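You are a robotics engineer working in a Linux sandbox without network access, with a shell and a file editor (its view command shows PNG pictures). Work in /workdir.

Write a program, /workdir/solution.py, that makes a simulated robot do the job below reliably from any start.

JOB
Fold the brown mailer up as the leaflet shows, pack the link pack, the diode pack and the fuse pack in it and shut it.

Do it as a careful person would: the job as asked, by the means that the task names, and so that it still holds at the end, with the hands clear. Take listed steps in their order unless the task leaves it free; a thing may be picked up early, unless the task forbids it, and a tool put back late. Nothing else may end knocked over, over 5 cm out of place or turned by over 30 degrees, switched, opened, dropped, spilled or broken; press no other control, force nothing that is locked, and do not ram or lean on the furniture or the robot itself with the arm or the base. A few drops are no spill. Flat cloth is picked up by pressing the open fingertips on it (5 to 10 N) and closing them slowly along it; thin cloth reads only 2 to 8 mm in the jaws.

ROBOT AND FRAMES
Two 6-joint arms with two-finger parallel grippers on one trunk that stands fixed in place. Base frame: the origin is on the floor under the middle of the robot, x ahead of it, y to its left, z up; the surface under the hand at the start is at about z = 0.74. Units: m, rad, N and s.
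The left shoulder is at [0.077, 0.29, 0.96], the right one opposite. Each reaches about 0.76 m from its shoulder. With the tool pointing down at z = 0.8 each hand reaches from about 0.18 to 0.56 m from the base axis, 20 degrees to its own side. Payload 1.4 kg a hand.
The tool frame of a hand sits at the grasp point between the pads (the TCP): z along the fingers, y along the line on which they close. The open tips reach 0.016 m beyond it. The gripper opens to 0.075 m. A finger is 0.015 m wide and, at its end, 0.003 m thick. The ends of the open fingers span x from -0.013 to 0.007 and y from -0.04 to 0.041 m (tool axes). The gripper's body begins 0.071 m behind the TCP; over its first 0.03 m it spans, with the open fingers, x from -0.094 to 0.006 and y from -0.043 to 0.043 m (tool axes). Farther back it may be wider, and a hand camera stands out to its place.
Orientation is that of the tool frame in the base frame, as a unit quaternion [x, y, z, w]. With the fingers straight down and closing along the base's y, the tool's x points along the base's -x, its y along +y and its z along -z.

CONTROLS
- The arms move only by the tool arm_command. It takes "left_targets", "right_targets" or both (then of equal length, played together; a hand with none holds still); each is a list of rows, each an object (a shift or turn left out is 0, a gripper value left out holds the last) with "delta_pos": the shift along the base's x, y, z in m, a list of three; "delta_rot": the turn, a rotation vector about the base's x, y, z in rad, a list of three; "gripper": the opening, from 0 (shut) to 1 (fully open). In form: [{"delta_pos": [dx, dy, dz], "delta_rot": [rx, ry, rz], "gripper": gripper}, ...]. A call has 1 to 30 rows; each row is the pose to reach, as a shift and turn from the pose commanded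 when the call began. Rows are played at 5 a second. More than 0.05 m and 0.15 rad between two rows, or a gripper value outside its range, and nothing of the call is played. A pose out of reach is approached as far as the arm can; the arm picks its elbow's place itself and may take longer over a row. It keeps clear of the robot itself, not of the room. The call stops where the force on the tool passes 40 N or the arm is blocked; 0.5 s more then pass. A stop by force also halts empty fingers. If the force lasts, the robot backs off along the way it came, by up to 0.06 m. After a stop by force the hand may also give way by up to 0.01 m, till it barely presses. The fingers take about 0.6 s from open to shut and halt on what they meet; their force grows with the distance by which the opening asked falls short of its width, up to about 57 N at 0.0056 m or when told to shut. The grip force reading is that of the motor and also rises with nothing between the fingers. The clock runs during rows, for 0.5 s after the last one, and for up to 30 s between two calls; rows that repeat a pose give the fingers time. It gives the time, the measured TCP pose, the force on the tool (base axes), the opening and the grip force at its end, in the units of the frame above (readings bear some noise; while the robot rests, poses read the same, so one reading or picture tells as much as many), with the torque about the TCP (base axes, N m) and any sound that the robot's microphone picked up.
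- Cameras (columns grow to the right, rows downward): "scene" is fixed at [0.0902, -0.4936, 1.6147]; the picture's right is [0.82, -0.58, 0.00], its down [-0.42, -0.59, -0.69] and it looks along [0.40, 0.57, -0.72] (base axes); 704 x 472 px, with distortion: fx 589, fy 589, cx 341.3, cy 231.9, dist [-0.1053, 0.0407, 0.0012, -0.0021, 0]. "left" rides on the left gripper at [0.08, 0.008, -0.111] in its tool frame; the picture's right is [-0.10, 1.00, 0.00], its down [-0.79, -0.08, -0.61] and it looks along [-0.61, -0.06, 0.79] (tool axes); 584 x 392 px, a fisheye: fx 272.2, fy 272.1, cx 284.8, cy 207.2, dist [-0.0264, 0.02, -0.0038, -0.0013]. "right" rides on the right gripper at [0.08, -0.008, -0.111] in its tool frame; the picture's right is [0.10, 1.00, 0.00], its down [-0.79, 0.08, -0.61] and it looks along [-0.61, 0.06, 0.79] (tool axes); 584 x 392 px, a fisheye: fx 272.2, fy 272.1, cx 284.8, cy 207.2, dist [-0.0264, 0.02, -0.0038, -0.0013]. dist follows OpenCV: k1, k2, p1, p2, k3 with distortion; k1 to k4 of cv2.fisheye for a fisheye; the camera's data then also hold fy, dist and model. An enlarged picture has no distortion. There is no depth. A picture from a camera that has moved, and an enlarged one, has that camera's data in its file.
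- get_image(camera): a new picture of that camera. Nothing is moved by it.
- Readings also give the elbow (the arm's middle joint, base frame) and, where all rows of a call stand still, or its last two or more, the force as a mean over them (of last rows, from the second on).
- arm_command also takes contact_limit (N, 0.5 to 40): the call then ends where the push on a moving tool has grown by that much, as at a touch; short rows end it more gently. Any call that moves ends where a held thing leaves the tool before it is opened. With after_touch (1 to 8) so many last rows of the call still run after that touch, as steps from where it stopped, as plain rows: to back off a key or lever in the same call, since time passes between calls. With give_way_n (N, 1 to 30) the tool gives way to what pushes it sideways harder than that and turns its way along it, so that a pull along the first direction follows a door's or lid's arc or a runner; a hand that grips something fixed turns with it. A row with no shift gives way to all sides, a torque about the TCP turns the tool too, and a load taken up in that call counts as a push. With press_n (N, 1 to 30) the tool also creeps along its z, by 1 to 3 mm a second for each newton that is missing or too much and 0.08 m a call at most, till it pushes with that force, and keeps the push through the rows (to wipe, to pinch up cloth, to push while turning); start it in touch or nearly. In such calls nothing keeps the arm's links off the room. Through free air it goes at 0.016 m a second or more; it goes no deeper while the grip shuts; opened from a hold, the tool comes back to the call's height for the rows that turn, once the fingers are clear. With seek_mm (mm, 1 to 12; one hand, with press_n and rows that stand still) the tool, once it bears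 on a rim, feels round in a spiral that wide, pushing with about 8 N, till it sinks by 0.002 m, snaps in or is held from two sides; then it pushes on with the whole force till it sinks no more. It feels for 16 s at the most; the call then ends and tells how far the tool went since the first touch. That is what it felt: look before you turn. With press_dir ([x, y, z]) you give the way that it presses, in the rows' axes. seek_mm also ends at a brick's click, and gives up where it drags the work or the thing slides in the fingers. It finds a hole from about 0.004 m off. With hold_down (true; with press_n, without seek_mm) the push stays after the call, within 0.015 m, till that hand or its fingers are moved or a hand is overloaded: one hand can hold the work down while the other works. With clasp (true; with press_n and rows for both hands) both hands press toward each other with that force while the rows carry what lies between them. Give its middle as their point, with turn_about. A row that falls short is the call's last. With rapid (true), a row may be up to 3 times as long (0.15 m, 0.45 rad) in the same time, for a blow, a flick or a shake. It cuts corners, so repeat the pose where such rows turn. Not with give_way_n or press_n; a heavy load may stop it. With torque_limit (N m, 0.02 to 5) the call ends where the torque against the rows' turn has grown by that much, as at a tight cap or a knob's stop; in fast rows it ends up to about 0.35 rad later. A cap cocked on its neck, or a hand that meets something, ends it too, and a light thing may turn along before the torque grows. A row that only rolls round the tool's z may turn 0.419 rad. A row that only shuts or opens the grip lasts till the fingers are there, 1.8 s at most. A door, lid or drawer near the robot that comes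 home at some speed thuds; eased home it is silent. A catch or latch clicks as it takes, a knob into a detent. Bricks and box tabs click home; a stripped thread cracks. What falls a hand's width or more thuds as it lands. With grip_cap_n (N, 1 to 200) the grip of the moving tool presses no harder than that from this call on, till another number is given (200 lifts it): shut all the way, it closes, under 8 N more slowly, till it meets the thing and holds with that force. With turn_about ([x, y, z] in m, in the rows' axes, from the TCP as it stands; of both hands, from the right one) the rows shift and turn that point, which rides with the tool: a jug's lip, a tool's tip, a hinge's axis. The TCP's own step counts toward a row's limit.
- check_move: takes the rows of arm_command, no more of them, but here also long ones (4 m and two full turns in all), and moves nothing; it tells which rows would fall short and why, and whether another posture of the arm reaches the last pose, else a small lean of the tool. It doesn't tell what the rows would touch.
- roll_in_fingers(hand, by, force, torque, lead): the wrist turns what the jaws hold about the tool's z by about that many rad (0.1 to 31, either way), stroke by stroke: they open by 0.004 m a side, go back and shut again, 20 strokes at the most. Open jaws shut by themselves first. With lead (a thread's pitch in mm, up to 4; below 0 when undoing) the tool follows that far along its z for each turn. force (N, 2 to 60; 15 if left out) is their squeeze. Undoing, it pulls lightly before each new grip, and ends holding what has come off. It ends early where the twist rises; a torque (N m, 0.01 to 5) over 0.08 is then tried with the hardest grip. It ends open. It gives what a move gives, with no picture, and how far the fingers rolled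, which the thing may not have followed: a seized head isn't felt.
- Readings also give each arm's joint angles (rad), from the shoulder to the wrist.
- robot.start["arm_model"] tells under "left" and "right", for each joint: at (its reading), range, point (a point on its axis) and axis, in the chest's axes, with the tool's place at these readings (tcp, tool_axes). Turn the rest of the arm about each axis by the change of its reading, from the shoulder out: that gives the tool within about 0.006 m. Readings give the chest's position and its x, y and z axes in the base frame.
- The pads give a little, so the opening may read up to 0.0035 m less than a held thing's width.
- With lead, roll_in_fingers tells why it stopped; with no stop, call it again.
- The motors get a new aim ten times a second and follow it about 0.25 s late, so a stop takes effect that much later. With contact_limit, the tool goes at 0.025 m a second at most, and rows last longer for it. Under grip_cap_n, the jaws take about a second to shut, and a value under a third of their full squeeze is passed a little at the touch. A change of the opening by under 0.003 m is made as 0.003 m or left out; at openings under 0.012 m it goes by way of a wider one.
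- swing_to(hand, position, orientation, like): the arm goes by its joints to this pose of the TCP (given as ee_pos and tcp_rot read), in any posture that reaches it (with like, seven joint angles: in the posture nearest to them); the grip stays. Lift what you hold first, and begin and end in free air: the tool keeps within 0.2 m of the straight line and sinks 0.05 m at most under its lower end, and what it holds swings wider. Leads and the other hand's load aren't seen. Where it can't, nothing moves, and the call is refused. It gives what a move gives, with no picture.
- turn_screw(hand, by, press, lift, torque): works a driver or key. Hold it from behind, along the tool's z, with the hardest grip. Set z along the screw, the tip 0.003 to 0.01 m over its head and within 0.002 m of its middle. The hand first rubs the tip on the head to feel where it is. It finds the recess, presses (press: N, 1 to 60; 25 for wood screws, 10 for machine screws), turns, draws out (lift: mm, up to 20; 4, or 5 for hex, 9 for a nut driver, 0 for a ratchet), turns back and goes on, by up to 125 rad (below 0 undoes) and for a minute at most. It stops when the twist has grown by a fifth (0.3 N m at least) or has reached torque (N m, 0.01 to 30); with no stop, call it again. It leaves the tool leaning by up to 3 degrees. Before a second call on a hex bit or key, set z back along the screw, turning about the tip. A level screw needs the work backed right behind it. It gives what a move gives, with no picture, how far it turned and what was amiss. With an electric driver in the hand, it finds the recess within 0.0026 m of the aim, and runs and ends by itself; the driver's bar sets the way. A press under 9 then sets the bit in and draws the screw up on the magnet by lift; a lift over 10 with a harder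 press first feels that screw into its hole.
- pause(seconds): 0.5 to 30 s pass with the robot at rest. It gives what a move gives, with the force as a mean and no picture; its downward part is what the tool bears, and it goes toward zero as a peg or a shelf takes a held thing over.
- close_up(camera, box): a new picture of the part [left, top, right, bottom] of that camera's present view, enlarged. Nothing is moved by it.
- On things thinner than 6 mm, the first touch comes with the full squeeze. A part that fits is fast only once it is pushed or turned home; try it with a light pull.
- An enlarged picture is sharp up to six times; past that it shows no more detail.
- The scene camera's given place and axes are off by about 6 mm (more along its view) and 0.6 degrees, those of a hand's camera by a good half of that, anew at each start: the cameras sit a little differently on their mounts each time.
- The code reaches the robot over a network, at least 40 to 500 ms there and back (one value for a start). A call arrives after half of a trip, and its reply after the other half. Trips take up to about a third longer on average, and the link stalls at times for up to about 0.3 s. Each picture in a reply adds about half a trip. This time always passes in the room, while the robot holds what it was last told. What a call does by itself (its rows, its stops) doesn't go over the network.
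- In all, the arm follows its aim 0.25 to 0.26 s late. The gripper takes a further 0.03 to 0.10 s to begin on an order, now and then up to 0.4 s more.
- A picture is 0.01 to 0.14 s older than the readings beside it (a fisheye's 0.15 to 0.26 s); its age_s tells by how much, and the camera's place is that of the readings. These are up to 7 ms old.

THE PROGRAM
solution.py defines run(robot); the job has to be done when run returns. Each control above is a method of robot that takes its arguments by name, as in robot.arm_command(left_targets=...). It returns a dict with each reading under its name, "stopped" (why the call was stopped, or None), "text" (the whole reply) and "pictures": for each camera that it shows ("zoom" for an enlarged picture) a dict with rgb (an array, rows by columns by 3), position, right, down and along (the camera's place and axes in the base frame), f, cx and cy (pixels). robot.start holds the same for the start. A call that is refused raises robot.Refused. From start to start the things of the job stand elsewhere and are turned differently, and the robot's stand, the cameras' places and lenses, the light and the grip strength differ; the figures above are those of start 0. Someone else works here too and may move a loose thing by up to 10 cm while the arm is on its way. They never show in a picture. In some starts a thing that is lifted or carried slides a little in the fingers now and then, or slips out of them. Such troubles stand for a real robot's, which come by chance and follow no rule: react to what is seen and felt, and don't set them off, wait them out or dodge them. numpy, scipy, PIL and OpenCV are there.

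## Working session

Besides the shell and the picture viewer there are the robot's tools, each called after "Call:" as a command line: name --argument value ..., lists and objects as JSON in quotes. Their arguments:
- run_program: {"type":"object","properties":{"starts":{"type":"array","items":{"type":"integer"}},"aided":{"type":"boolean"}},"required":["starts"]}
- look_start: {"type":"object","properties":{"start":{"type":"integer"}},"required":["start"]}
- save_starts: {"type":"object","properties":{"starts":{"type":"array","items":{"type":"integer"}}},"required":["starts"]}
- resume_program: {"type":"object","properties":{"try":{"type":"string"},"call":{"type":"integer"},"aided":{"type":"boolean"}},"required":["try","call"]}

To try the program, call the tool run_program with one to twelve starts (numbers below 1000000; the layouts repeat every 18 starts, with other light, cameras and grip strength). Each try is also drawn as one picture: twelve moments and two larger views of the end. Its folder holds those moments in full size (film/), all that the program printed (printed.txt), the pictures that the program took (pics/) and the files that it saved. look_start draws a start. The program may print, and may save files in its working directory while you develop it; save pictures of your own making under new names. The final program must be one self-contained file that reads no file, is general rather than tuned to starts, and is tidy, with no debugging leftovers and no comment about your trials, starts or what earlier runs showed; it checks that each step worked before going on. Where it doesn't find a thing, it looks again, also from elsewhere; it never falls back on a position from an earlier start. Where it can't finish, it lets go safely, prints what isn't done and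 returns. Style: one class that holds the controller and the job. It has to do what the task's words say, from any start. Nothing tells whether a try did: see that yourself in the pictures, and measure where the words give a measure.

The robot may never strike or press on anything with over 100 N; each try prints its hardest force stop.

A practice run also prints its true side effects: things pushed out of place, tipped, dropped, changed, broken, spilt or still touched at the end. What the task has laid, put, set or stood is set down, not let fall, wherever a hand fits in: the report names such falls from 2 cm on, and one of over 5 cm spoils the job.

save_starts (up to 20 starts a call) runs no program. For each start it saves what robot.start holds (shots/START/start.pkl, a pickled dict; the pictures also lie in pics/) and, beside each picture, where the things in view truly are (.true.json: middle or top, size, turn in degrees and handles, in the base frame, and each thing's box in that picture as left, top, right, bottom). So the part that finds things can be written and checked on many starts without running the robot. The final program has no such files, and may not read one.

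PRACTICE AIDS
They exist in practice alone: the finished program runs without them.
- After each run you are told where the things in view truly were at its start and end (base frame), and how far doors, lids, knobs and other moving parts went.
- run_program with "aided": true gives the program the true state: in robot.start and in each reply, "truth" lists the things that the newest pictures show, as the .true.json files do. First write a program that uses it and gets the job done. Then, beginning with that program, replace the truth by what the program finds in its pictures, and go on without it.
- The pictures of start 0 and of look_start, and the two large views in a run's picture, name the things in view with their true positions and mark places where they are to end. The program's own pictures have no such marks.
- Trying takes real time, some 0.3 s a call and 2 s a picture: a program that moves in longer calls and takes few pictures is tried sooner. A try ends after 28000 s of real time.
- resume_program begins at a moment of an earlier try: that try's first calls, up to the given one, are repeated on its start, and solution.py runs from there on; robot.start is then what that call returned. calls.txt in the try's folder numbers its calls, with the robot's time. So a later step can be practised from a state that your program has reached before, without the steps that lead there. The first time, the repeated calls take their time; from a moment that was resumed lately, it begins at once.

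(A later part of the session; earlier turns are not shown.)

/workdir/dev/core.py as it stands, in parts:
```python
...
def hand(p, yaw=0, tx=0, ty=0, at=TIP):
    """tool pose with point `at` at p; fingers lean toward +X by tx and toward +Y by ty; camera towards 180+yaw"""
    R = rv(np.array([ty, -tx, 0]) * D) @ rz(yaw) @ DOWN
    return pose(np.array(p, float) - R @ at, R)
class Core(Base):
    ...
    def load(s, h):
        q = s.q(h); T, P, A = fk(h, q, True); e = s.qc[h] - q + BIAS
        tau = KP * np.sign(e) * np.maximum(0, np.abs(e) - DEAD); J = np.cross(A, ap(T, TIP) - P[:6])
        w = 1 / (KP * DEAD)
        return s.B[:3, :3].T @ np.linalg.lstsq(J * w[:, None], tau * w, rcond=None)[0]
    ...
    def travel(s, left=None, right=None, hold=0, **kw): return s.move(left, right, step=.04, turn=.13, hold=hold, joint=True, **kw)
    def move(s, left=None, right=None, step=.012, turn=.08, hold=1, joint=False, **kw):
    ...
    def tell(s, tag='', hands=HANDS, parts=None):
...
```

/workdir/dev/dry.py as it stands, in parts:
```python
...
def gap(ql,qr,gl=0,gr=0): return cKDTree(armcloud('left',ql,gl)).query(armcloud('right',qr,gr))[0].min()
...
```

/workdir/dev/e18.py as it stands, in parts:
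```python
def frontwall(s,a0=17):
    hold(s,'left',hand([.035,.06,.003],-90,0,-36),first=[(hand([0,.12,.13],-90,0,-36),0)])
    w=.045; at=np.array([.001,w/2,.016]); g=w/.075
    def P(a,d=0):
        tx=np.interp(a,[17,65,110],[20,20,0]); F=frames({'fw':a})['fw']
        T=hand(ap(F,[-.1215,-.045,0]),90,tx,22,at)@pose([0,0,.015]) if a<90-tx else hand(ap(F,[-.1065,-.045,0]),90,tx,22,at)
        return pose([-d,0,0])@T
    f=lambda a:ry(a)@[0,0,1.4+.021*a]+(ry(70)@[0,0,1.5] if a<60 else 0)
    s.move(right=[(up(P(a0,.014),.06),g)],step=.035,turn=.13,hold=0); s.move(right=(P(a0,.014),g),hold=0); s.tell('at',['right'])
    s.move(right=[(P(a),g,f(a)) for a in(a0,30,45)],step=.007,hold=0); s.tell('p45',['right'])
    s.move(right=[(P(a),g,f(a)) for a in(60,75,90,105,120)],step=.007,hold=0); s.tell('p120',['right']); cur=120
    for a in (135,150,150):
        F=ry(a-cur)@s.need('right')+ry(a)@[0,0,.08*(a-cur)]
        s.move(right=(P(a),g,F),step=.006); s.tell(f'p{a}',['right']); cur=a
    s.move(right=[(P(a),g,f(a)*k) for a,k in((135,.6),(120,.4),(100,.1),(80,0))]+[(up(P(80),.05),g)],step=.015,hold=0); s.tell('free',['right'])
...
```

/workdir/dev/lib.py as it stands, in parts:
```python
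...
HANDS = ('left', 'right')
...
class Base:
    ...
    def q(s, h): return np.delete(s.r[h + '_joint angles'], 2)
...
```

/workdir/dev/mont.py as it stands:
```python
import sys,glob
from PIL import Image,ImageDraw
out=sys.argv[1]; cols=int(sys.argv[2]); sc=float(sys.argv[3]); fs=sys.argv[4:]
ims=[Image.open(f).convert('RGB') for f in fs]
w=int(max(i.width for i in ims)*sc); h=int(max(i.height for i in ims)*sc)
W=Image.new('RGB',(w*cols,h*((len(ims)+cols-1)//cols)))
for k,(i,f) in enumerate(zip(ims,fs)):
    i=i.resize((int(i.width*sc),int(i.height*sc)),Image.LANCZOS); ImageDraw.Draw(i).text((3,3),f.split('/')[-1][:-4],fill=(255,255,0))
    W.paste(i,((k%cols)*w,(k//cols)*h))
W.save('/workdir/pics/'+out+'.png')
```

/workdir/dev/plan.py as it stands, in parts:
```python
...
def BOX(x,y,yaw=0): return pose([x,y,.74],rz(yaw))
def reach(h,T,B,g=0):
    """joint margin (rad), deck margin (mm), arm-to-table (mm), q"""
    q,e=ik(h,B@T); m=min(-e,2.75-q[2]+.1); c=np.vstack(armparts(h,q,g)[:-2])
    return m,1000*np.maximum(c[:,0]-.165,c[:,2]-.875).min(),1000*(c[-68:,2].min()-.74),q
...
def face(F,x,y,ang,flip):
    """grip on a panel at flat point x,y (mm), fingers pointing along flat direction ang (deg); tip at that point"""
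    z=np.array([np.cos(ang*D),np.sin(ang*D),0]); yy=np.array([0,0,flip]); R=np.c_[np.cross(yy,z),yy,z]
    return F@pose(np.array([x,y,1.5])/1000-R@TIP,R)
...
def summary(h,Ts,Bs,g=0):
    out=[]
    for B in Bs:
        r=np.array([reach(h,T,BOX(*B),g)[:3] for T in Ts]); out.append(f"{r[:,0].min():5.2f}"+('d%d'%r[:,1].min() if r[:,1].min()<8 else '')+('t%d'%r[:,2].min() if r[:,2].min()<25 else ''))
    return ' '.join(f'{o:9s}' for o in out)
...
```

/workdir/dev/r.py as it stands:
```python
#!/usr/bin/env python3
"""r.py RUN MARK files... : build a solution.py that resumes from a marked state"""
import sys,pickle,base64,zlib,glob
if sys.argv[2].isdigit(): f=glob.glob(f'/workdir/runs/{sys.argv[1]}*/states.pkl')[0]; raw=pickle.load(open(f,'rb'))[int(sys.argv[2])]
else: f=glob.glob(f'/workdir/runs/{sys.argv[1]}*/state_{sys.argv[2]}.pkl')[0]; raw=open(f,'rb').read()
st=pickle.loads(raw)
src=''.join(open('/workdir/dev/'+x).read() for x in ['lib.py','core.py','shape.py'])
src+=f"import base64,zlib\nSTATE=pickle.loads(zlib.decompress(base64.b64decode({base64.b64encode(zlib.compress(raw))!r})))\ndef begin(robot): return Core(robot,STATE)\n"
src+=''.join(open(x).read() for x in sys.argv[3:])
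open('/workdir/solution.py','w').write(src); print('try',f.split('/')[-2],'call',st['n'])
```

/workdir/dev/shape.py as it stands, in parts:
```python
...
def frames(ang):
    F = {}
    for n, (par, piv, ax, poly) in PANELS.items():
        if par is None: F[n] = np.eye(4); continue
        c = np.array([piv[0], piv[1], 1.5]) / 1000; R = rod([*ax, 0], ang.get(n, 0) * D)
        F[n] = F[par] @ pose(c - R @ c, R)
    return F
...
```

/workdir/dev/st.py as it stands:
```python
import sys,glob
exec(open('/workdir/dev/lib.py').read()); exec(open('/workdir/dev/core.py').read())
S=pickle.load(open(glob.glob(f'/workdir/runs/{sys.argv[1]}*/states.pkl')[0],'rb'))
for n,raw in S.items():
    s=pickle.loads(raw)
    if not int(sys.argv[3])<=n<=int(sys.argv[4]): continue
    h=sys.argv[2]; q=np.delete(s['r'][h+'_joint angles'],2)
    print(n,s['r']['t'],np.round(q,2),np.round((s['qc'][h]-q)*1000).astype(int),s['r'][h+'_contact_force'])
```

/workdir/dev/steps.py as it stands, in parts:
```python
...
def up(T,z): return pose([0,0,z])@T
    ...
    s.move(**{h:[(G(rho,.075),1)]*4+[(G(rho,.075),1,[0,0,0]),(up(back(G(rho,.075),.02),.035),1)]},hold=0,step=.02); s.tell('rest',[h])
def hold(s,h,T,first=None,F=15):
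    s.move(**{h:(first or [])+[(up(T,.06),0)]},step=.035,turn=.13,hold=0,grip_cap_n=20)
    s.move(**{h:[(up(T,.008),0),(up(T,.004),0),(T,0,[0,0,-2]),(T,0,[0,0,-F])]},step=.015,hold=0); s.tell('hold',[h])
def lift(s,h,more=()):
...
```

Call:
resume_program --try "022_start0" --call 12 --aided true

```text
start 0: the program ran to its end; ended at 53 s after 10 calls; force stops 0; side effects: mailer is still touched; picture: runs/025_start0/film.png
truly, at the start (base frame, m): brown mailer middle [0.42, 0.045, 0.741], turned -96.0 degrees; link pack middle [0.505, -0.244, 0.748], turned 4.0 degrees; brown mailer inside top [0.424, 0.045, 0.743], turned -96.0 degrees; diode pack middle [0.607, -0.185, 0.748], turned 57.0 degrees; fuse pack middle [0.552, 0.317, 0.748], turned -154.0 degrees; brown mailer left front ear middle [0.346, 0.178, 0.741], turned to -0.0 degrees (shut 90.0, open 0.0); brown mailer front wall middle [0.332, 0.054, 0.741], turned to 0.0 degrees (shut 90.0, open 0.0); brown mailer left outer wall middle [0.434, 0.181, 0.741], turned to -0.0 degrees (shut 90.0, open 0.0); brown mailer left wall top middle [0.438, 0.216, 0.741], turned to 0.0 degrees (shut 90.0, open 0.0); brown mailer left inner wall middle [0.441, 0.251, 0.741], turned to 0.0 degrees (shut 90.0, open 0.0); brown mailer right front ear middle [0.321, -0.07, 0.741], turned to -0.0 degrees (shut 90.0, open 0.0); two-stud strip middle [0.36, -0.405, 0.745], turned -5.0 degrees; brown mailer left back ear middle [0.52, 0.161, 0.741], turned to 0.0 degrees (shut 90.0, open 0.0); brown mailer back wall middle [0.509, 0.036, 0.741], turned to -0.0 degrees (shut 90.0, open 0.0); brown mailer right outer wall middle [0.407, -0.09, 0.741], turned to -0.0 degrees (shut 90.0,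 open 0.0); three-stud strip middle [0.4, -0.35, 0.745], turned 1.0 degrees
truly, at the end (base frame, m): brown mailer middle [0.411, 0.033, 0.741], turned -80.0 degrees; link pack middle [0.505, -0.244, 0.748], turned 4.0 degrees; brown mailer inside top [0.415, 0.034, 0.743], turned -80.0 degrees; diode pack middle [0.607, -0.185, 0.748], turned 57.0 degrees; fuse pack middle [0.552, 0.317, 0.748], turned -154.0 degrees; brown mailer left outer wall middle [0.388, 0.167, 0.742], turned to 0.1 degrees (shut 90.0, open 0.0); brown mailer left back ear middle [0.476, 0.171, 0.742], turned to 0.1 degrees (shut 90.0, open 0.0); brown mailer back wall middle [0.499, 0.048, 0.741], turned to 0.0 degrees (shut 90.0, open 0.0); brown mailer front wall middle [0.336, 0.02, 0.767], turned to 53.2 degrees (shut 90.0, open 0.0); brown mailer left wall top middle [0.382, 0.202, 0.742], turned to 0.1 degrees (shut 90.0, open 0.0); brown mailer left front ear middle [0.316, 0.143, 0.766], turned to 0.0 degrees (shut 90.0, open 0.0); brown mailer right front ear middle [0.358, -0.103, 0.766], turned to 0.0 degrees (shut 90.0, open 0.0); brown mailer left inner wall middle [0.376, 0.237, 0.742], turned to -0.0 degrees (shut 90.0, open 0.0); brown mailer left lid wing middle [0.566, 0.177, 0.742], turned to 0.0 degrees (shut 90.0, open 0.0); brown mailer lid middle [0.585, 0.063, 0.742], turned to -0.0 degrees (shut 90.0, open 0.0); brown mailer right outer wall middle [0.434, -0.101, 0.742], turned to 0.1 degrees (shut 90.0, open 0.0)
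truly, parts that move: brown mailer left front ear turns from 90 (shut) to 0 (open) degrees: -0 at the start, -0 to -0 on the way, 0 at the end; brown mailer front wall turns from 90 (shut) to 0 (open) degrees: 0 at the start, 0 to 97.4 on the way, 53.2 at the end; brown mailer left outer wall turns from 90 (shut) to 0 (open) degrees: -0 at the start, -0 to 0.3 on the way, 0.1 at the end; brown mailer left wall top turns from 90 (shut) to 0 (open) degrees: 0 at the start, 0 to 0.1 on the way, 0.1 at the end; brown mailer left inner wall turns from 90 (shut) to 0 (open) degrees: 0 at the start, 0 to 0 on the way, -0 at the end; brown mailer right front ear turns from 90 (shut) to 0 (open) degrees: -0 at the start, -0 to -0 on the way, 0 at the end; brown mailer left back ear turns from 90 (shut) to 0 (open) degrees: 0 at the start, 0 to 0.1 on the way, 0.1 at the end; brown mailer back wall turns from 90 (shut) to 0 (open) degrees: -0 at the start, -0.1 to 0.2 on the way, 0 at the end
#14 hold l tip=[29.8 61.6 2.7] e=[-5.2 1.6 -0.3] F=[1.4 -1. -15.6] w=0.0,43.9 box=[1 0],0,t0 fw=17
#16 at r tip=[-112. -45.3 13.1] e=[-5. -4.3 -0.4] F=[1.2 1.4 -1.8] w=43.8,0.1 box=[1 0],0,t0 fw=17
#17 p45 r tip=[-76.8 -44.5 39.3] e=[0.6 -3.5 -1.6] F=[2.4 1. -1.6] w=44.2,1.3 box=[3 0],1,t0 fw=43
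#18 p120 r tip=[-9.5 -55.3 46.7] e=[0.8 -10.3 1.2] F=[1.7 1.1 -0.7] w=44.2,1.2 box=[21 -7],10,t0 fw=92
#19 p135 r tip=[-12.3 -50.3 27.1] e=[-12.6 -5.3 -10.8] F=[2. 0.8 2. ] w=44.2,1.7 box=[21 -7],10,t0 fw=92
#20 p150 r tip=[-8.5 -48. 20.2] e=[-17. -3. -7.6] F=[4.4 1.3 0.3] w=44.5,2.8 box=[21 -7],10,t0 fw=97
#21 p150 r tip=[-4.9 -48.7 21.3] e=[-13.4 -3.7 -6.5] F=[6. 1.5 -0.3] w=44.5,3.1 box=[23 -8],11,t0 fw=97
#22 free r tip=[-43.3 -42.2 108.6] e=[1.5 3.8 3. ] F=[-0.9 -1. 1.5] w=43.8,0.1 box=[24 -8],12,t0 fw=53
```

View /workdir/runs/025_start0/film.png

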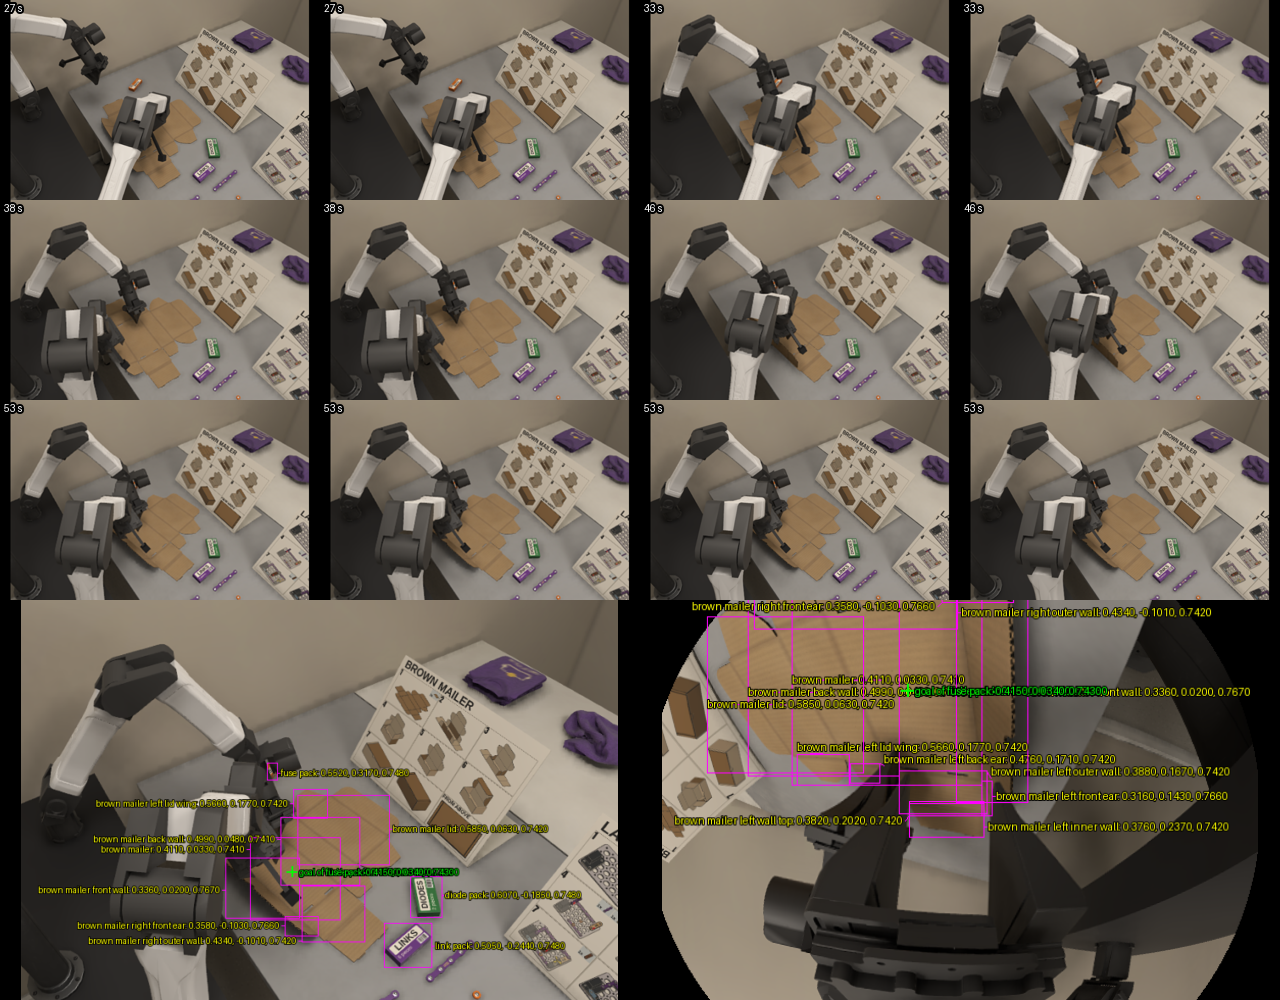

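```bash
cd /workdir; cat runs/021_start4/printed.txt | head -30; python3 dev/st.py 025 left 13 22; python3 dev/st.py 025 right 13 22
```

```text
#58 p152 r tip=[-2.8 -45.6 23.8] e=[-10.5 -0.6 -1.6] F=[0.1 -1.1 -5.3] w=44.8,0.1 box=[2 0],-2,t0 rbe=1 lfe=-26 rfe=-26 fw=147
#59 p156 r tip=[-5. -45.4 20.4] e=[-14.2 -0.4 -2. ] F=[0.7 0.1 -10.7] w=44.8,1.2 box=[2 0],-2,t0 rbe=1 lfe=-26 rfe=-26 fw=148
#60 p140 r tip=[-15.5 -52.6 26.2] e=[-17.3 -7.6 -7.4] F=[1.1 -0.4 -2. ] w=44.8,0.7 box=[5 -3],-2,t0 rbe=1 lfe=-12 rfe=-12 fw=127
#61 p130 r tip=[-16.2 -56.5 28.9] e=[-11.9 -11.5 -10.3] F=[0.8 -0.1 -2. ] w=44.8,0.5 box=[11 -6],-1,t0 rbe=1 lfe=-12 rfe=-12 fw=111
#62 p120 r tip=[-19.2 -58.9 34. ] e=[-7.9 -13.9 -9.8] F=[0.3 -0. -0.4] w=44.8,0.3 box=[14 -9],0,t0 rbe=1 lfe=-12 rfe=-12 fw=95
#63 p110 r tip=[-22. -57. 39.7] e=[-3. -12. -7.4] F=[-0.1 0.2 -0.8] w=44.8,0.5 box=[14 -8],0,t0 rbe=1 lfe=-12 rfe=-12 fw=91
#64 p100 r tip=[-28.2 -53.4 44.4] e=[-1.1 -8.4 -4.6] F=[-0.2 0.3 -1.4] w=44.5,0.1 box=[14 -8],0,t0 lfe=-12 rfe=-12 fw=87
#65 p85 r tip=[-39.4 -44.6 50. ] e=[0.3 0.4 0.8] F=[0. 0.3 -0.7] w=44.5,0.1 box=[14 -8],0,t0 lfe=-12 rfe=-12 fw=87
#66 free r tip=[-40.4 -44.1 122.5] e=[-0.8 0.9 3.4] F=[-0. -0.3 0.9] w=44.5,0.0 box=[14 -8],0,t0 lfe=-12 rfe=-12 fw=87
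13 32.8 [ 0.35  0.56  1.82  0.56  1.   -1.16] [  5  21 -28 -32  16  28] [-4.6, 1.4, 0.2]
14 35.5 [ 0.36  0.7   1.87  0.37  1.02 -1.14] [  2 103  48  20  99   6] [-1.5, 1.8, 20.3]
15 38.0 [ 0.36  0.7   1.87  0.37  1.02 -1.14] [  2 103  48  20  99   2] [-1.0, 2.7, 21.2]
16 40.0 [ 0.35  0.7   1.87  0.37  1.02 -1.13] [  4 102  48  22  98   0] [-1.5, 2.0, 20.0]
17 42.5 [ 0.35  0.7   1.87  0.37  1.02 -1.13] [  4 102  48  26  99  -3] [-1.3, 1.4, 21.6]
18 46.1 [ 0.36  0.7   1.87  0.34  1.01 -1.13] [  2  98  48  57 103  -3] [-0.8, 1.8, 18.9]
19 47.6 [ 0.36  0.7   1.87  0.34  1.01 -1.13] [  2  98  48  57 103  -3] [-0.3, 1.7, 19.1]
20 49.1 [ 0.36  0.7   1.87  0.34  1.01 -1.13] [  2  98  48  57 103  -3] [0.0, 1.2, 19.7]
21 50.2 [ 0.36  0.7   1.87  0.33  1.02 -1.13] [  2  98  48  61 101  -3] [-1.3, 0.6, 19.8]
22 53.2 [ 0.35  0.7   1.87  0.34  1.02 -1.13] [  4  98  48  59 101  -3] [-1.4, 1.1, 20.1]
13 32.8 [ 0.59  1.01  1.09  1.43  0.86 -0.94] [-10 -26 -21  22  14 -19] [-1.5, 0.4, -3.3]
14 35.5 [ 0.59  1.01  1.09  1.43  0.86 -0.94] [-10 -26 -19  22  14 -18] [0.2, 0.7, -3.1]
15 38.0 [ 1.08  0.26  2.23  0.14  1.66 -0.48] [  6 -27  16 -43  49  19] [2.5, 4.6, -1.4]
16 40.0 [ 1.08  0.45  2.3  -0.11  1.7  -0.47] [  1  30  12 -44  11   8] [-0.4, -2.0, 8.8]
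17 42.5 [ 0.99  0.41  2.21 -0.01  1.67 -0.55] [-18 -49 -33 -48  23 -24] [-3.6, -0.8, -7.1]
18 46.1 [ 0.7   0.63  1.71  0.52  1.31 -0.76] [-11  39 -30 -62   4 -29] [-9.2, -5.1, 3.8]
19 47.6 [ 0.7   0.7   1.68  0.52  1.27 -0.79] [-17  29 -34 -73  12 -18] [-9.9, -5.1, 2.6]
20 49.1 [ 0.69  0.73  1.66  0.52  1.25 -0.79] [ -22   30  -41 -124   45  -31] [-12.9, -5.5, 5.0]
21 50.2 [ 0.69  0.73  1.65  0.52  1.25 -0.8 ] [ -26   19  -45 -157   68  -34] [-14.5, -6.7, 4.3]
22 53.2 [ 0.87  0.32  1.96  0.36  1.51 -0.64] [  4 -25 -21  32  14  10] [0.5, -0.2, -3.2]
```

```bash
cd /workdir; python3 - <<'EOF'
s=open('dev/steps.py').read()
s=s.replace("""def hold(s,h,T,first=None,F=15):
    s.move(**{h:(first or [])+[(up(T,.06),0)]},step=.035,turn=.13,hold=0,grip_cap_n=20)
    s.move(**{h:[(up(T,.008),0),(up(T,.004),0),(T,0,[0,0,-2]),(T,0,[0,0,-F])]},step=.015,hold=0); s.tell('hold',[h])""",
"""def hold(s,h,T,first=None,F=15,g=0):
    s.move(**{h:(first or [])+[(up(T,.06),g)]},step=.035,turn=.13,hold=0,grip_cap_n=20)
    s.move(**{h:[(up(T,.008),g),(up(T,.004),g),(T,g,[0,0,-2]),(T,g,[0,0,-F])]},step=.015,hold=0); s.tell('hold',[h])""")
open('dev/steps.py','w').write(s)
s=open('dev/e18.py').read()
s=s.replace("hold(s,'left',hand([.035,.06,.003],-90,0,-36),first=[(hand([0,.12,.13],-90,0,-36),0)])","s.travel(left=(hand([0,.12,.13],-90,0,-36),.3),right=(hand([-.1,-.06,.1],90,20,22),.6)); hold(s,'left',hand([.036,.045,.003],-90,0,-36),F=25,g=.3)")
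s=s.replace("-.045,0]","-.038,0]")
open('dev/e18.py','w').write(s)
EOF
dev/r.py 022 12 dev/steps.py dev/e18.py; python3 dev/dry.py 0
```

```text
try 022_start0 call 12
{'left lid wing': [0.608, 0.143, 0.741], 'lid': [0.596, 0.027, 0.741]}
[ 0.429 -0.078  0.788]
dry ok, t= 77
```

Call:
resume_program --try "022_start0" --call 12 --aided true

```text
start 0: the program ran to its end; ended at 110 s after 40 calls; force stops 0; side effects: none; picture: runs/026_start0/film.png
truly, at the start (base frame, m): brown mailer middle [0.42, 0.045, 0.741], turned -96.0 degrees; link pack middle [0.505, -0.244, 0.748], turned 4.0 degrees; brown mailer inside top [0.424, 0.045, 0.743], turned -96.0 degrees; diode pack middle [0.607, -0.185, 0.748], turned 57.0 degrees; fuse pack middle [0.552, 0.317, 0.748], turned -154.0 degrees; brown mailer left front ear middle [0.346, 0.178, 0.741], turned to -0.0 degrees (shut 90.0, open 0.0); brown mailer front wall middle [0.332, 0.054, 0.741], turned to 0.0 degrees (shut 90.0, open 0.0); brown mailer left outer wall middle [0.434, 0.181, 0.741], turned to -0.0 degrees (shut 90.0, open 0.0); brown mailer left wall top middle [0.438, 0.216, 0.741], turned to 0.0 degrees (shut 90.0, open 0.0); brown mailer left inner wall middle [0.441, 0.251, 0.741], turned to 0.0 degrees (shut 90.0, open 0.0); brown mailer right front ear middle [0.321, -0.07, 0.741], turned to -0.0 degrees (shut 90.0, open 0.0); two-stud strip middle [0.36, -0.405, 0.745], turned -5.0 degrees; brown mailer left back ear middle [0.52, 0.161, 0.741], turned to 0.0 degrees (shut 90.0, open 0.0); brown mailer back wall middle [0.509, 0.036, 0.741], turned to -0.0 degrees (shut 90.0, open 0.0); brown mailer right outer wall middle [0.407, -0.09, 0.741], turned to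 -0.0 degrees (shut 90.0, open 0.0); three-stud strip middle [0.4, -0.35, 0.745], turned 1.0 degrees
truly, at the end (base frame, m): brown mailer middle [0.322, 0.015, 0.742], turned -88.0 degrees; link pack middle [0.505, -0.244, 0.748], turned 4.0 degrees; brown mailer inside top [0.326, 0.015, 0.743], turned -88.0 degrees; diode pack middle [0.607, -0.185, 0.748], turned 57.0 degrees; fuse pack middle [0.552, 0.317, 0.748], turned -154.0 degrees; brown mailer right lid wing middle [0.456, -0.096, 0.827], turned to -0.8 degrees (shut 90.0, open 0.0); brown mailer right back ear middle [0.41, -0.107, 0.757], turned to 0.4 degrees (shut 90.0, open 0.0); brown mailer tuck flap middle [0.478, 0.021, 0.906], turned to -1.2 degrees (shut 90.0, open 0.0); brown mailer lid middle [0.451, 0.02, 0.827], turned to 41.7 degrees (shut 90.0, open 0.0); brown mailer right wall top middle [0.328, -0.157, 0.742], turned to 0.1 degrees (shut 90.0, open 0.0); brown mailer right outer wall middle [0.327, -0.121, 0.742], turned to -0.0 degrees (shut 90.0, open 0.0); brown mailer left inner wall middle [0.314, 0.222, 0.743], turned to 0.1 degrees (shut 90.0, open 0.0); brown mailer right inner wall middle [0.33, -0.192, 0.742], turned to -0.0 degrees (shut 90.0, open 0.0); brown mailer back wall middle [0.407, 0.018, 0.758], turned to 30.3 degrees (shut 90.0, open 0.0); brown mailer left wall top middle [0.315, 0.187, 0.742], turned to 1.0 degrees (shut 90.0, open 0.0); four-stud strip middle [0.38, -0.3, 0.745], turned -3.0 degrees
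truly, parts that move: brown mailer left front ear turns from 90 (shut) to 0 (open) degrees: -0 at the start, -2.4 to -0 on the way, -1.1 at the end; brown mailer front wall turns from 90 (shut) to 0 (open) degrees: 0 at the start, 0 to 135.8 on the way, 74.4 at the end; brown mailer left outer wall turns from 90 (shut) to 0 (open) degrees: -0 at the start, -0 to 2.6 on the way, 1.4 at the end; brown mailer left wall top turns from 90 (shut) to 0 (open) degrees: 0 at the start, 0 to 1.4 on the way, 1 at the end; brown mailer left inner wall turns from 90 (shut) to 0 (open) degrees: 0 at the start, 0 to 0.1 on the way, 0.1 at the end; brown mailer right front ear turns from 90 (shut) to 0 (open) degrees: -0 at the start, -2.4 to -0 on the way, -1 at the end; brown mailer left back ear turns from 90 (shut) to 0 (open) degrees: 0 at the start, 0 to 0.4 on the way, 0.4 at the end; brown mailer back wall turns from 90 (shut) to 0 (open) degrees: -0 at the start, -0.1 to 68.5 on the way, 30.3 at the end
10.4] w=43.5,0.1 box=[3 0],1,t0 lfe=-1 fw=135 rfe=-1
#22 p150 r tip=[4.3 -34.1 38.9] e=[-4.2 3.9 11.1] F=[7.8 2.4 -14.3] w=43.5,0.1 box=[3 0],1,t0 lfe=-2 fw=136 rfe=-2
#23 free r tip=[-42.9 -35. 108.3] e=[1.8 4. 2.8] F=[-0.6 -0.7 0.8] w=43.8,0.1 box=[3 0],1,t0 lfe=-1 fw=75 rfe=-1
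#27 grip l tip=[-51.1 31.3 45.9] e=[5.4 -3.7 -0.1] F=[0. -0.1 -0.5] w=2.6,56.3 box=[9 -4],0,t0 lfe=-1 fw=89 rfe=-1
#29 lifted l tip=[-38.7 35.2 191.8] e=[3.5 0.2 -3.2] F=[-0.4 0. 0.7] w=2.6,56.9 box=[1 -1],0,t28 lfe=-1 fw=80 rfe=-1 bw=2
{'right lid wing': [0.431, -0.081, 0.786]}
[ 0.429 -0.078  0.788]
#32 round r tip=[152.2 -94.6 53.2] e=[-2.9 1.4 1.3] F=[0. 0. -0.2] w=69.8,0.0 box=[-1 -1],0,t28 lfe=-1 fw=80 rfe=-1 bw=2 lid=2 tf=1
#34 grip r tip=[151.6 -93.3 52.8] e=[-3.5 2.7 1. ] F=[-0.1 -0.1 -0.2] w=2.2,56.9 box=[-4 0],0,t33 lfe=-1 fw=75 rfe=-1 bw=9 lid=17 rlw=21 tf=1
#36 down l tip=[-65.5 28.5 46.6] e=[-9. -6.5 0.6] F=[1.5 -0.2 -4.3] w=2.6,57.1 r tip=[141.9 -106.8 89. ] e=[-0.6 3.7 5.6] F=[0.6 0.3 -1.7] w=2.2,56.9 box=[-10 -9],-1,t14 lfe=-1 fw=105 low=2 rfe=-1 bw=9 lid=15 rlw=19 tf=1
#39 hold l tip=[-8.3 63.7 3.9] e=[1.7 3.7 0.9] F=[1.1 -1.1 -17. ] w=0.0,0.1 box=[-4 -13],0,t3 lfe=-1 fw=75 low=3 lwt=1 bw=34 lid=6 rlw=20 tf=1
#41 a70 r tip=[92.8 -111.4 112.2] e=[0.7 -0.1 -2.4] F=[-1.9 -0. 0.6] w=1.9,57.4 box=[-9 -15],-2,t1 lfe=-1 fw=75 low=2 lwt=1 bw=59 lid=10 rlw=13 tf=1
#42 a90 r tip=[58.1 -114.3 118.5] e=[3.3 -2.3 -1.5] F=[-1.5 1. -0.1] w=2.2,57.2 box=[-15 -13],-5,t1 lfe=-1 fw=75 low=1 lwt=1 bw=68 lid=17 rlw=2
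#43 a100 r tip=[34.9 -117.9 111.3] e=[-1. -5.9 -6.9] F=[-0.1 3.6 -1.3] w=2.2,57.2 box=[-29 -4],-14,t1 lfe=-1 fw=75 low=1 lwt=1 bw=55 lid=37 rlw=-12
#45 a125 r tip=[-7.2 -110.9 103.9] e=[-4.2 0.9 0.4] F=[-0.3 -0.3 -3.8] w=2.2,57.0 box=[-72 -7],-3,t2 rfe=-1 bw=54 row=2 lid=61 rlw=-11 tf=-1
#46 a137 r tip=[-18.2 -113.3 93.5] e=[-3.4 -1.6 -0.4] F=[0.5 1.5 -4.9] w=1.9,57.0 box=[-93 -20],2,t0 fw=74 rfe=-1 bw=45 row=1 lid=74 rlw=-9 tf=-1
#47 a147 r tip=[-18.4 -115.1 79.8] e=[2. -3.5 -5.8] F=[-1.1 0.8 -5.2] w=1.9,57.2 box=[-101 -18],-1,t0 rfe=-1 bw=29 row=1 lid=90 rlw=-13 tf=-1
#48 more r tip=[-18.4 -114.8 79.3] e=[2. -3.2 -6.3] F=[-1. 1.9 -3.9] w=1.9,57.1 box=[-101 -18],-1,t1 rfe=-1 bw=29 row=1 lid=91 rlw=-13 tf=-1
#50 back r tip=[73. -115.9 102.4] e=[0.1 -3.9 -15.9] F=[-0.4 -0.4 1.5] w=1.9,57.5 box=[-51 -28],3,t4 lwt=1 rfe=-1 bw=32 lid=42 tf=-1
#51 free r tip=[81.6 -171.9 126.8] e=[3.3 -0.9 -0.9] F=[-0.4 -0.2 -0. ] w=37.1,0.0 box=[-53 -27],2,t0 lwt=1 bw=30 lid=42 rlw=-1 tf=-1
```

```bash
cd /workdir; head -12 runs/026_start0/printed.txt; python3 dev/mont.py out 2 0.8 runs/026_start0/{lifted,held,over,end}.png
```

```text
#15 hold l tip=[25.1 49.3 -4.1] e=[-10.9 4.3 -7.1] F=[0.9 -0.4 -24.7] w=21.8,0.0 box=[1 0],0,t0 fw=17
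#17 at r tip=[-110. -39.2 13.3] e=[-3. -5.3 -0.2] F=[1.2 1.4 -1.8] w=43.8,0.1 box=[1 0],0,t0 fw=17
#18 p45 r tip=[-76. -34. 41.7] e=[1.4 -0. 0.8] F=[1.7 -0. -0.4] w=44.2,2.0 box=[1 0],0,t0 fw=46
#19 p120 r tip=[-18.3 -35.4 44.7] e=[-8. 2.6 -0.8] F=[2.4 -1.8 2.7] w=44.2,1.6 box=[2 0],0,t0 fw=113
#20 p135 r tip=[-7.9 -37.7 42.9] e=[-8.2 0.3 5. ] F=[4.6 -0.4 -4. ] w=43.8,0.1 box=[3 0],1,t0 fw=123
#21 p150 r tip=[2.9 -35.1 39.1] e=[-5.7 2.9 11.3] F=[6. 1.4 -10.4] w=43.5,0.1 box=[3 0],1,t0 lfe=-1 fw=135 rfe=-1
#22 p150 r tip=[4.3 -34.1 38.9] e=[-4.2 3.9 11.1] F=[7.8 2.4 -14.3] w=43.5,0.1 box=[3 0],1,t0 lfe=-2 fw=136 rfe=-2
#23 free r tip=[-42.9 -35. 108.3] e=[1.8 4. 2.8] F=[-0.6 -0.7 0.8] w=43.8,0.1 box=[3 0],1,t0 lfe=-1 fw=75 rfe=-1
#27 grip l tip=[-51.1 31.3 45.9] e=[5.4 -3.7 -0.1] F=[0. -0.1 -0.5] w=2.6,56.3 box=[9 -4],0,t0 lfe=-1 fw=89 rfe=-1
#29 lifted l tip=[-38.7 35.2 191.8] e=[3.5 0.2 -3.2] F=[-0.4 0. 0.7] w=2.6,56.9 box=[1 -1],0,t28 lfe=-1 fw=80 rfe=-1 bw=2
{'right lid wing': [0.431, -0.081, 0.786]}
[ 0.429 -0.078  0.788]
```

View /workdir/pics/out.png

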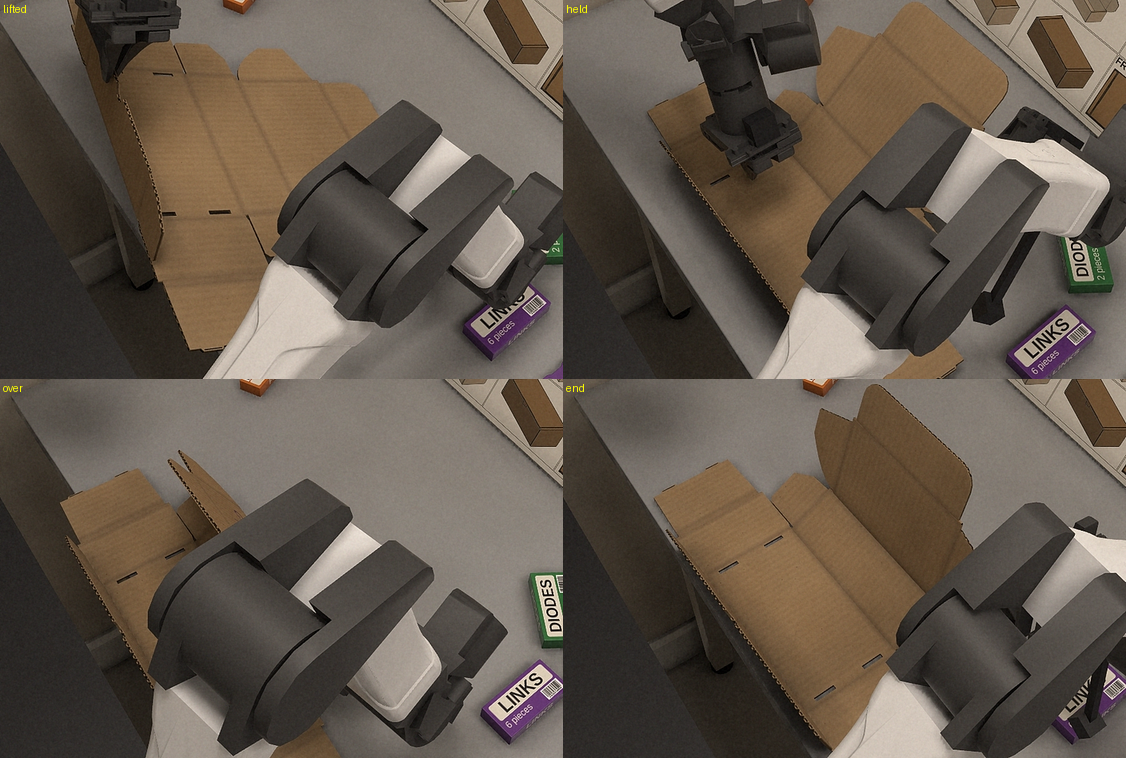

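```bash
cd /workdir; cat > /tmp/t1.py <<'EOF'
exec(open('/workdir/dev/plan.py').read())
S=pickle.load(open('/workdir/runs/026_start0/states.pkl','rb'))
for n in(19,20,21,22):
    s=pickle.loads(S[n]); q={h:np.delete(s['r'][h+'_joint angles'],2)+s['off'][h] for h in HANDS}; print(n,round(gap(q['left'],q['right'],.3,.6)*1000),np.round(s['qc']['left']-q['left']+s['off']['left'],3),np.round(s['qc']['right']-q['right']+s['off']['right'],3))
Bs=[(.33,0),(.33,.09),(.36,0),(.36,.09),(.40,0),(.40,.09)]
for ang in(100,108):
  for a,ab in[(60,60),(90,85),(120,95),(148,102)]:
    for g in(25,10,-10):
        W=face(frames({'bw':a,'lid':ab-a,'rlw':g})['rlw'],175,-112,ang,1); print(ang,a,ab,g,summary('right',[W],Bs),np.round(reach('right',W,BOX(.38,.04))[3],1))
EOF
python3 /tmp/t1.py
```

```text
19 11 [0.002 0.14  0.073 0.064 0.162 0.008] [-0.027  0.033 -0.034 -0.037  0.05  -0.041]
20 12 [ 0.004  0.138  0.073  0.071  0.163 -0.005] [-0.029  0.051 -0.019 -0.081  0.088 -0.019]
21 10 [ 0.009  0.137  0.073  0.078  0.179 -0.029] [-0.026  0.094 -0.006 -0.109  0.102  0.008]
22 10 [ 0.011  0.135  0.073  0.08   0.181 -0.033] [-0.029  0.115  0.005 -0.142  0.125  0.006]
100 60 60 25  0.50      0.68      0.49      0.67      0.49      0.64     [ 0.2  0.6  2.  -0.3  0.6 -0.1]
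100 60 60 10  0.23      0.37      0.23      0.36      0.22      0.34     [ 0.1  0.8  1.7 -0.   0.3 -0.3]
100 60 60 -10 -0.74t-41  0.03t15  -0.96t-47  0.03t15  -0.97t-44 -0.25t0   [ 0.1  1.6  0.2  1.5  0.1 -2.1]
100 90 85 25  0.14      0.24      0.27      0.36      0.44      0.52     [ 0.2  0.5  2.5 -1.   0.7 -0.2]
100 90 85 10  0.26      0.41      0.25      0.47      0.25      0.44     [ 0.2  0.5  2.3 -0.7  0.4 -0.4]
100 90 85 -10 -0.14      0.15     -0.16      0.14     -0.17      0.13     [ 0.1  0.9  1.4  1.1  0.2 -1.8]
100 120 95 25 -0.12t16  -0.10t17   0.01      0.01      0.16      0.13     [ 0.3  0.6  2.7 -1.5  0.7 -0.2]
100 120 95 10  0.13      0.19      0.25      0.30      0.26      0.44     [ 0.2  0.5  2.5 -1.1  0.4 -0.5]
100 120 95 -10 -0.08      0.22     -0.10      0.20     -0.13      0.19     [ 0.2  0.7  1.9  0.6  0.2 -1.6]
100 148 102 25 -0.77d-55t-49 -0.55d-16t-46 -0.54d-4t-46 -0.41d-4t-39 -0.31t-31 -0.24t-27 [ 0.3  0.8  2.8 -1.5  0.8 -0.3]
100 148 102 10 -0.03t3   -0.16t-11  0.09t3   -0.03t0    0.26t3    0.13t3   [ 0.2  0.7  2.7 -1.4  0.4 -0.5]
100 148 102 -10 -0.03t14   0.28t15  -0.06t14   0.26t15  -0.09t14   0.23t15  [ 0.2  0.6  2.2  0.2  0.2 -1.6]
108 60 60 25  0.55      0.70      0.55      0.68      0.54      0.66     [ 0.2  0.6  1.8  0.1  0.6 -0.3]
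108 60 60 10  0.33      0.41      0.33      0.40      0.33      0.39     [ 0.2  0.8  1.5  0.5  0.4 -0.6]
108 60 60 -10 -0.45t-2   0.16     -0.70t-8  -0.05     -0.71t-9  -0.32t14  [ 0.1  1.6  0.2  1.5  0.3 -1.8]
108 90 85 25  0.23      0.32      0.35      0.44      0.53      0.60     [ 0.3  0.4  2.4 -0.7  0.7 -0.3]
108 90 85 10  0.37      0.50      0.37      0.55      0.36      0.52     [ 0.2  0.5  2.1 -0.3  0.5 -0.6]
108 90 85 -10  0.20      0.28      0.18      0.28      0.16      0.27     [ 0.2  0.8  1.5  1.   0.3 -1.6]
108 120 95 25 -0.05      0.08      0.07      0.18      0.23      0.33     [ 0.3  0.4  2.7 -1.1  0.8 -0.3]
108 120 95 10  0.19      0.23      0.32      0.35      0.38      0.52     [ 0.2  0.4  2.5 -0.6  0.5 -0.7]
108 120 95 -10  0.26      0.36      0.23      0.35      0.20      0.33     [ 0.2  0.6  1.9  0.5  0.3 -1.5]
108 148 102 25 -0.26t-4  -0.15t1   -0.09t8   -0.03t11   0.06t14   0.11t14  [ 0.4  0.6  2.8 -1.5  0.9 -0.4]
108 148 102 10 -0.02t22   0.07t22   0.11t22   0.18t22   0.28t22   0.34t22  [ 0.3  0.4  2.7 -1.   0.6 -0.7]
108 148 102 -10  0.30      0.39      0.27      0.40      0.23      0.38     [ 0.2  0.5  2.2  0.2  0.4 -1.5]
```

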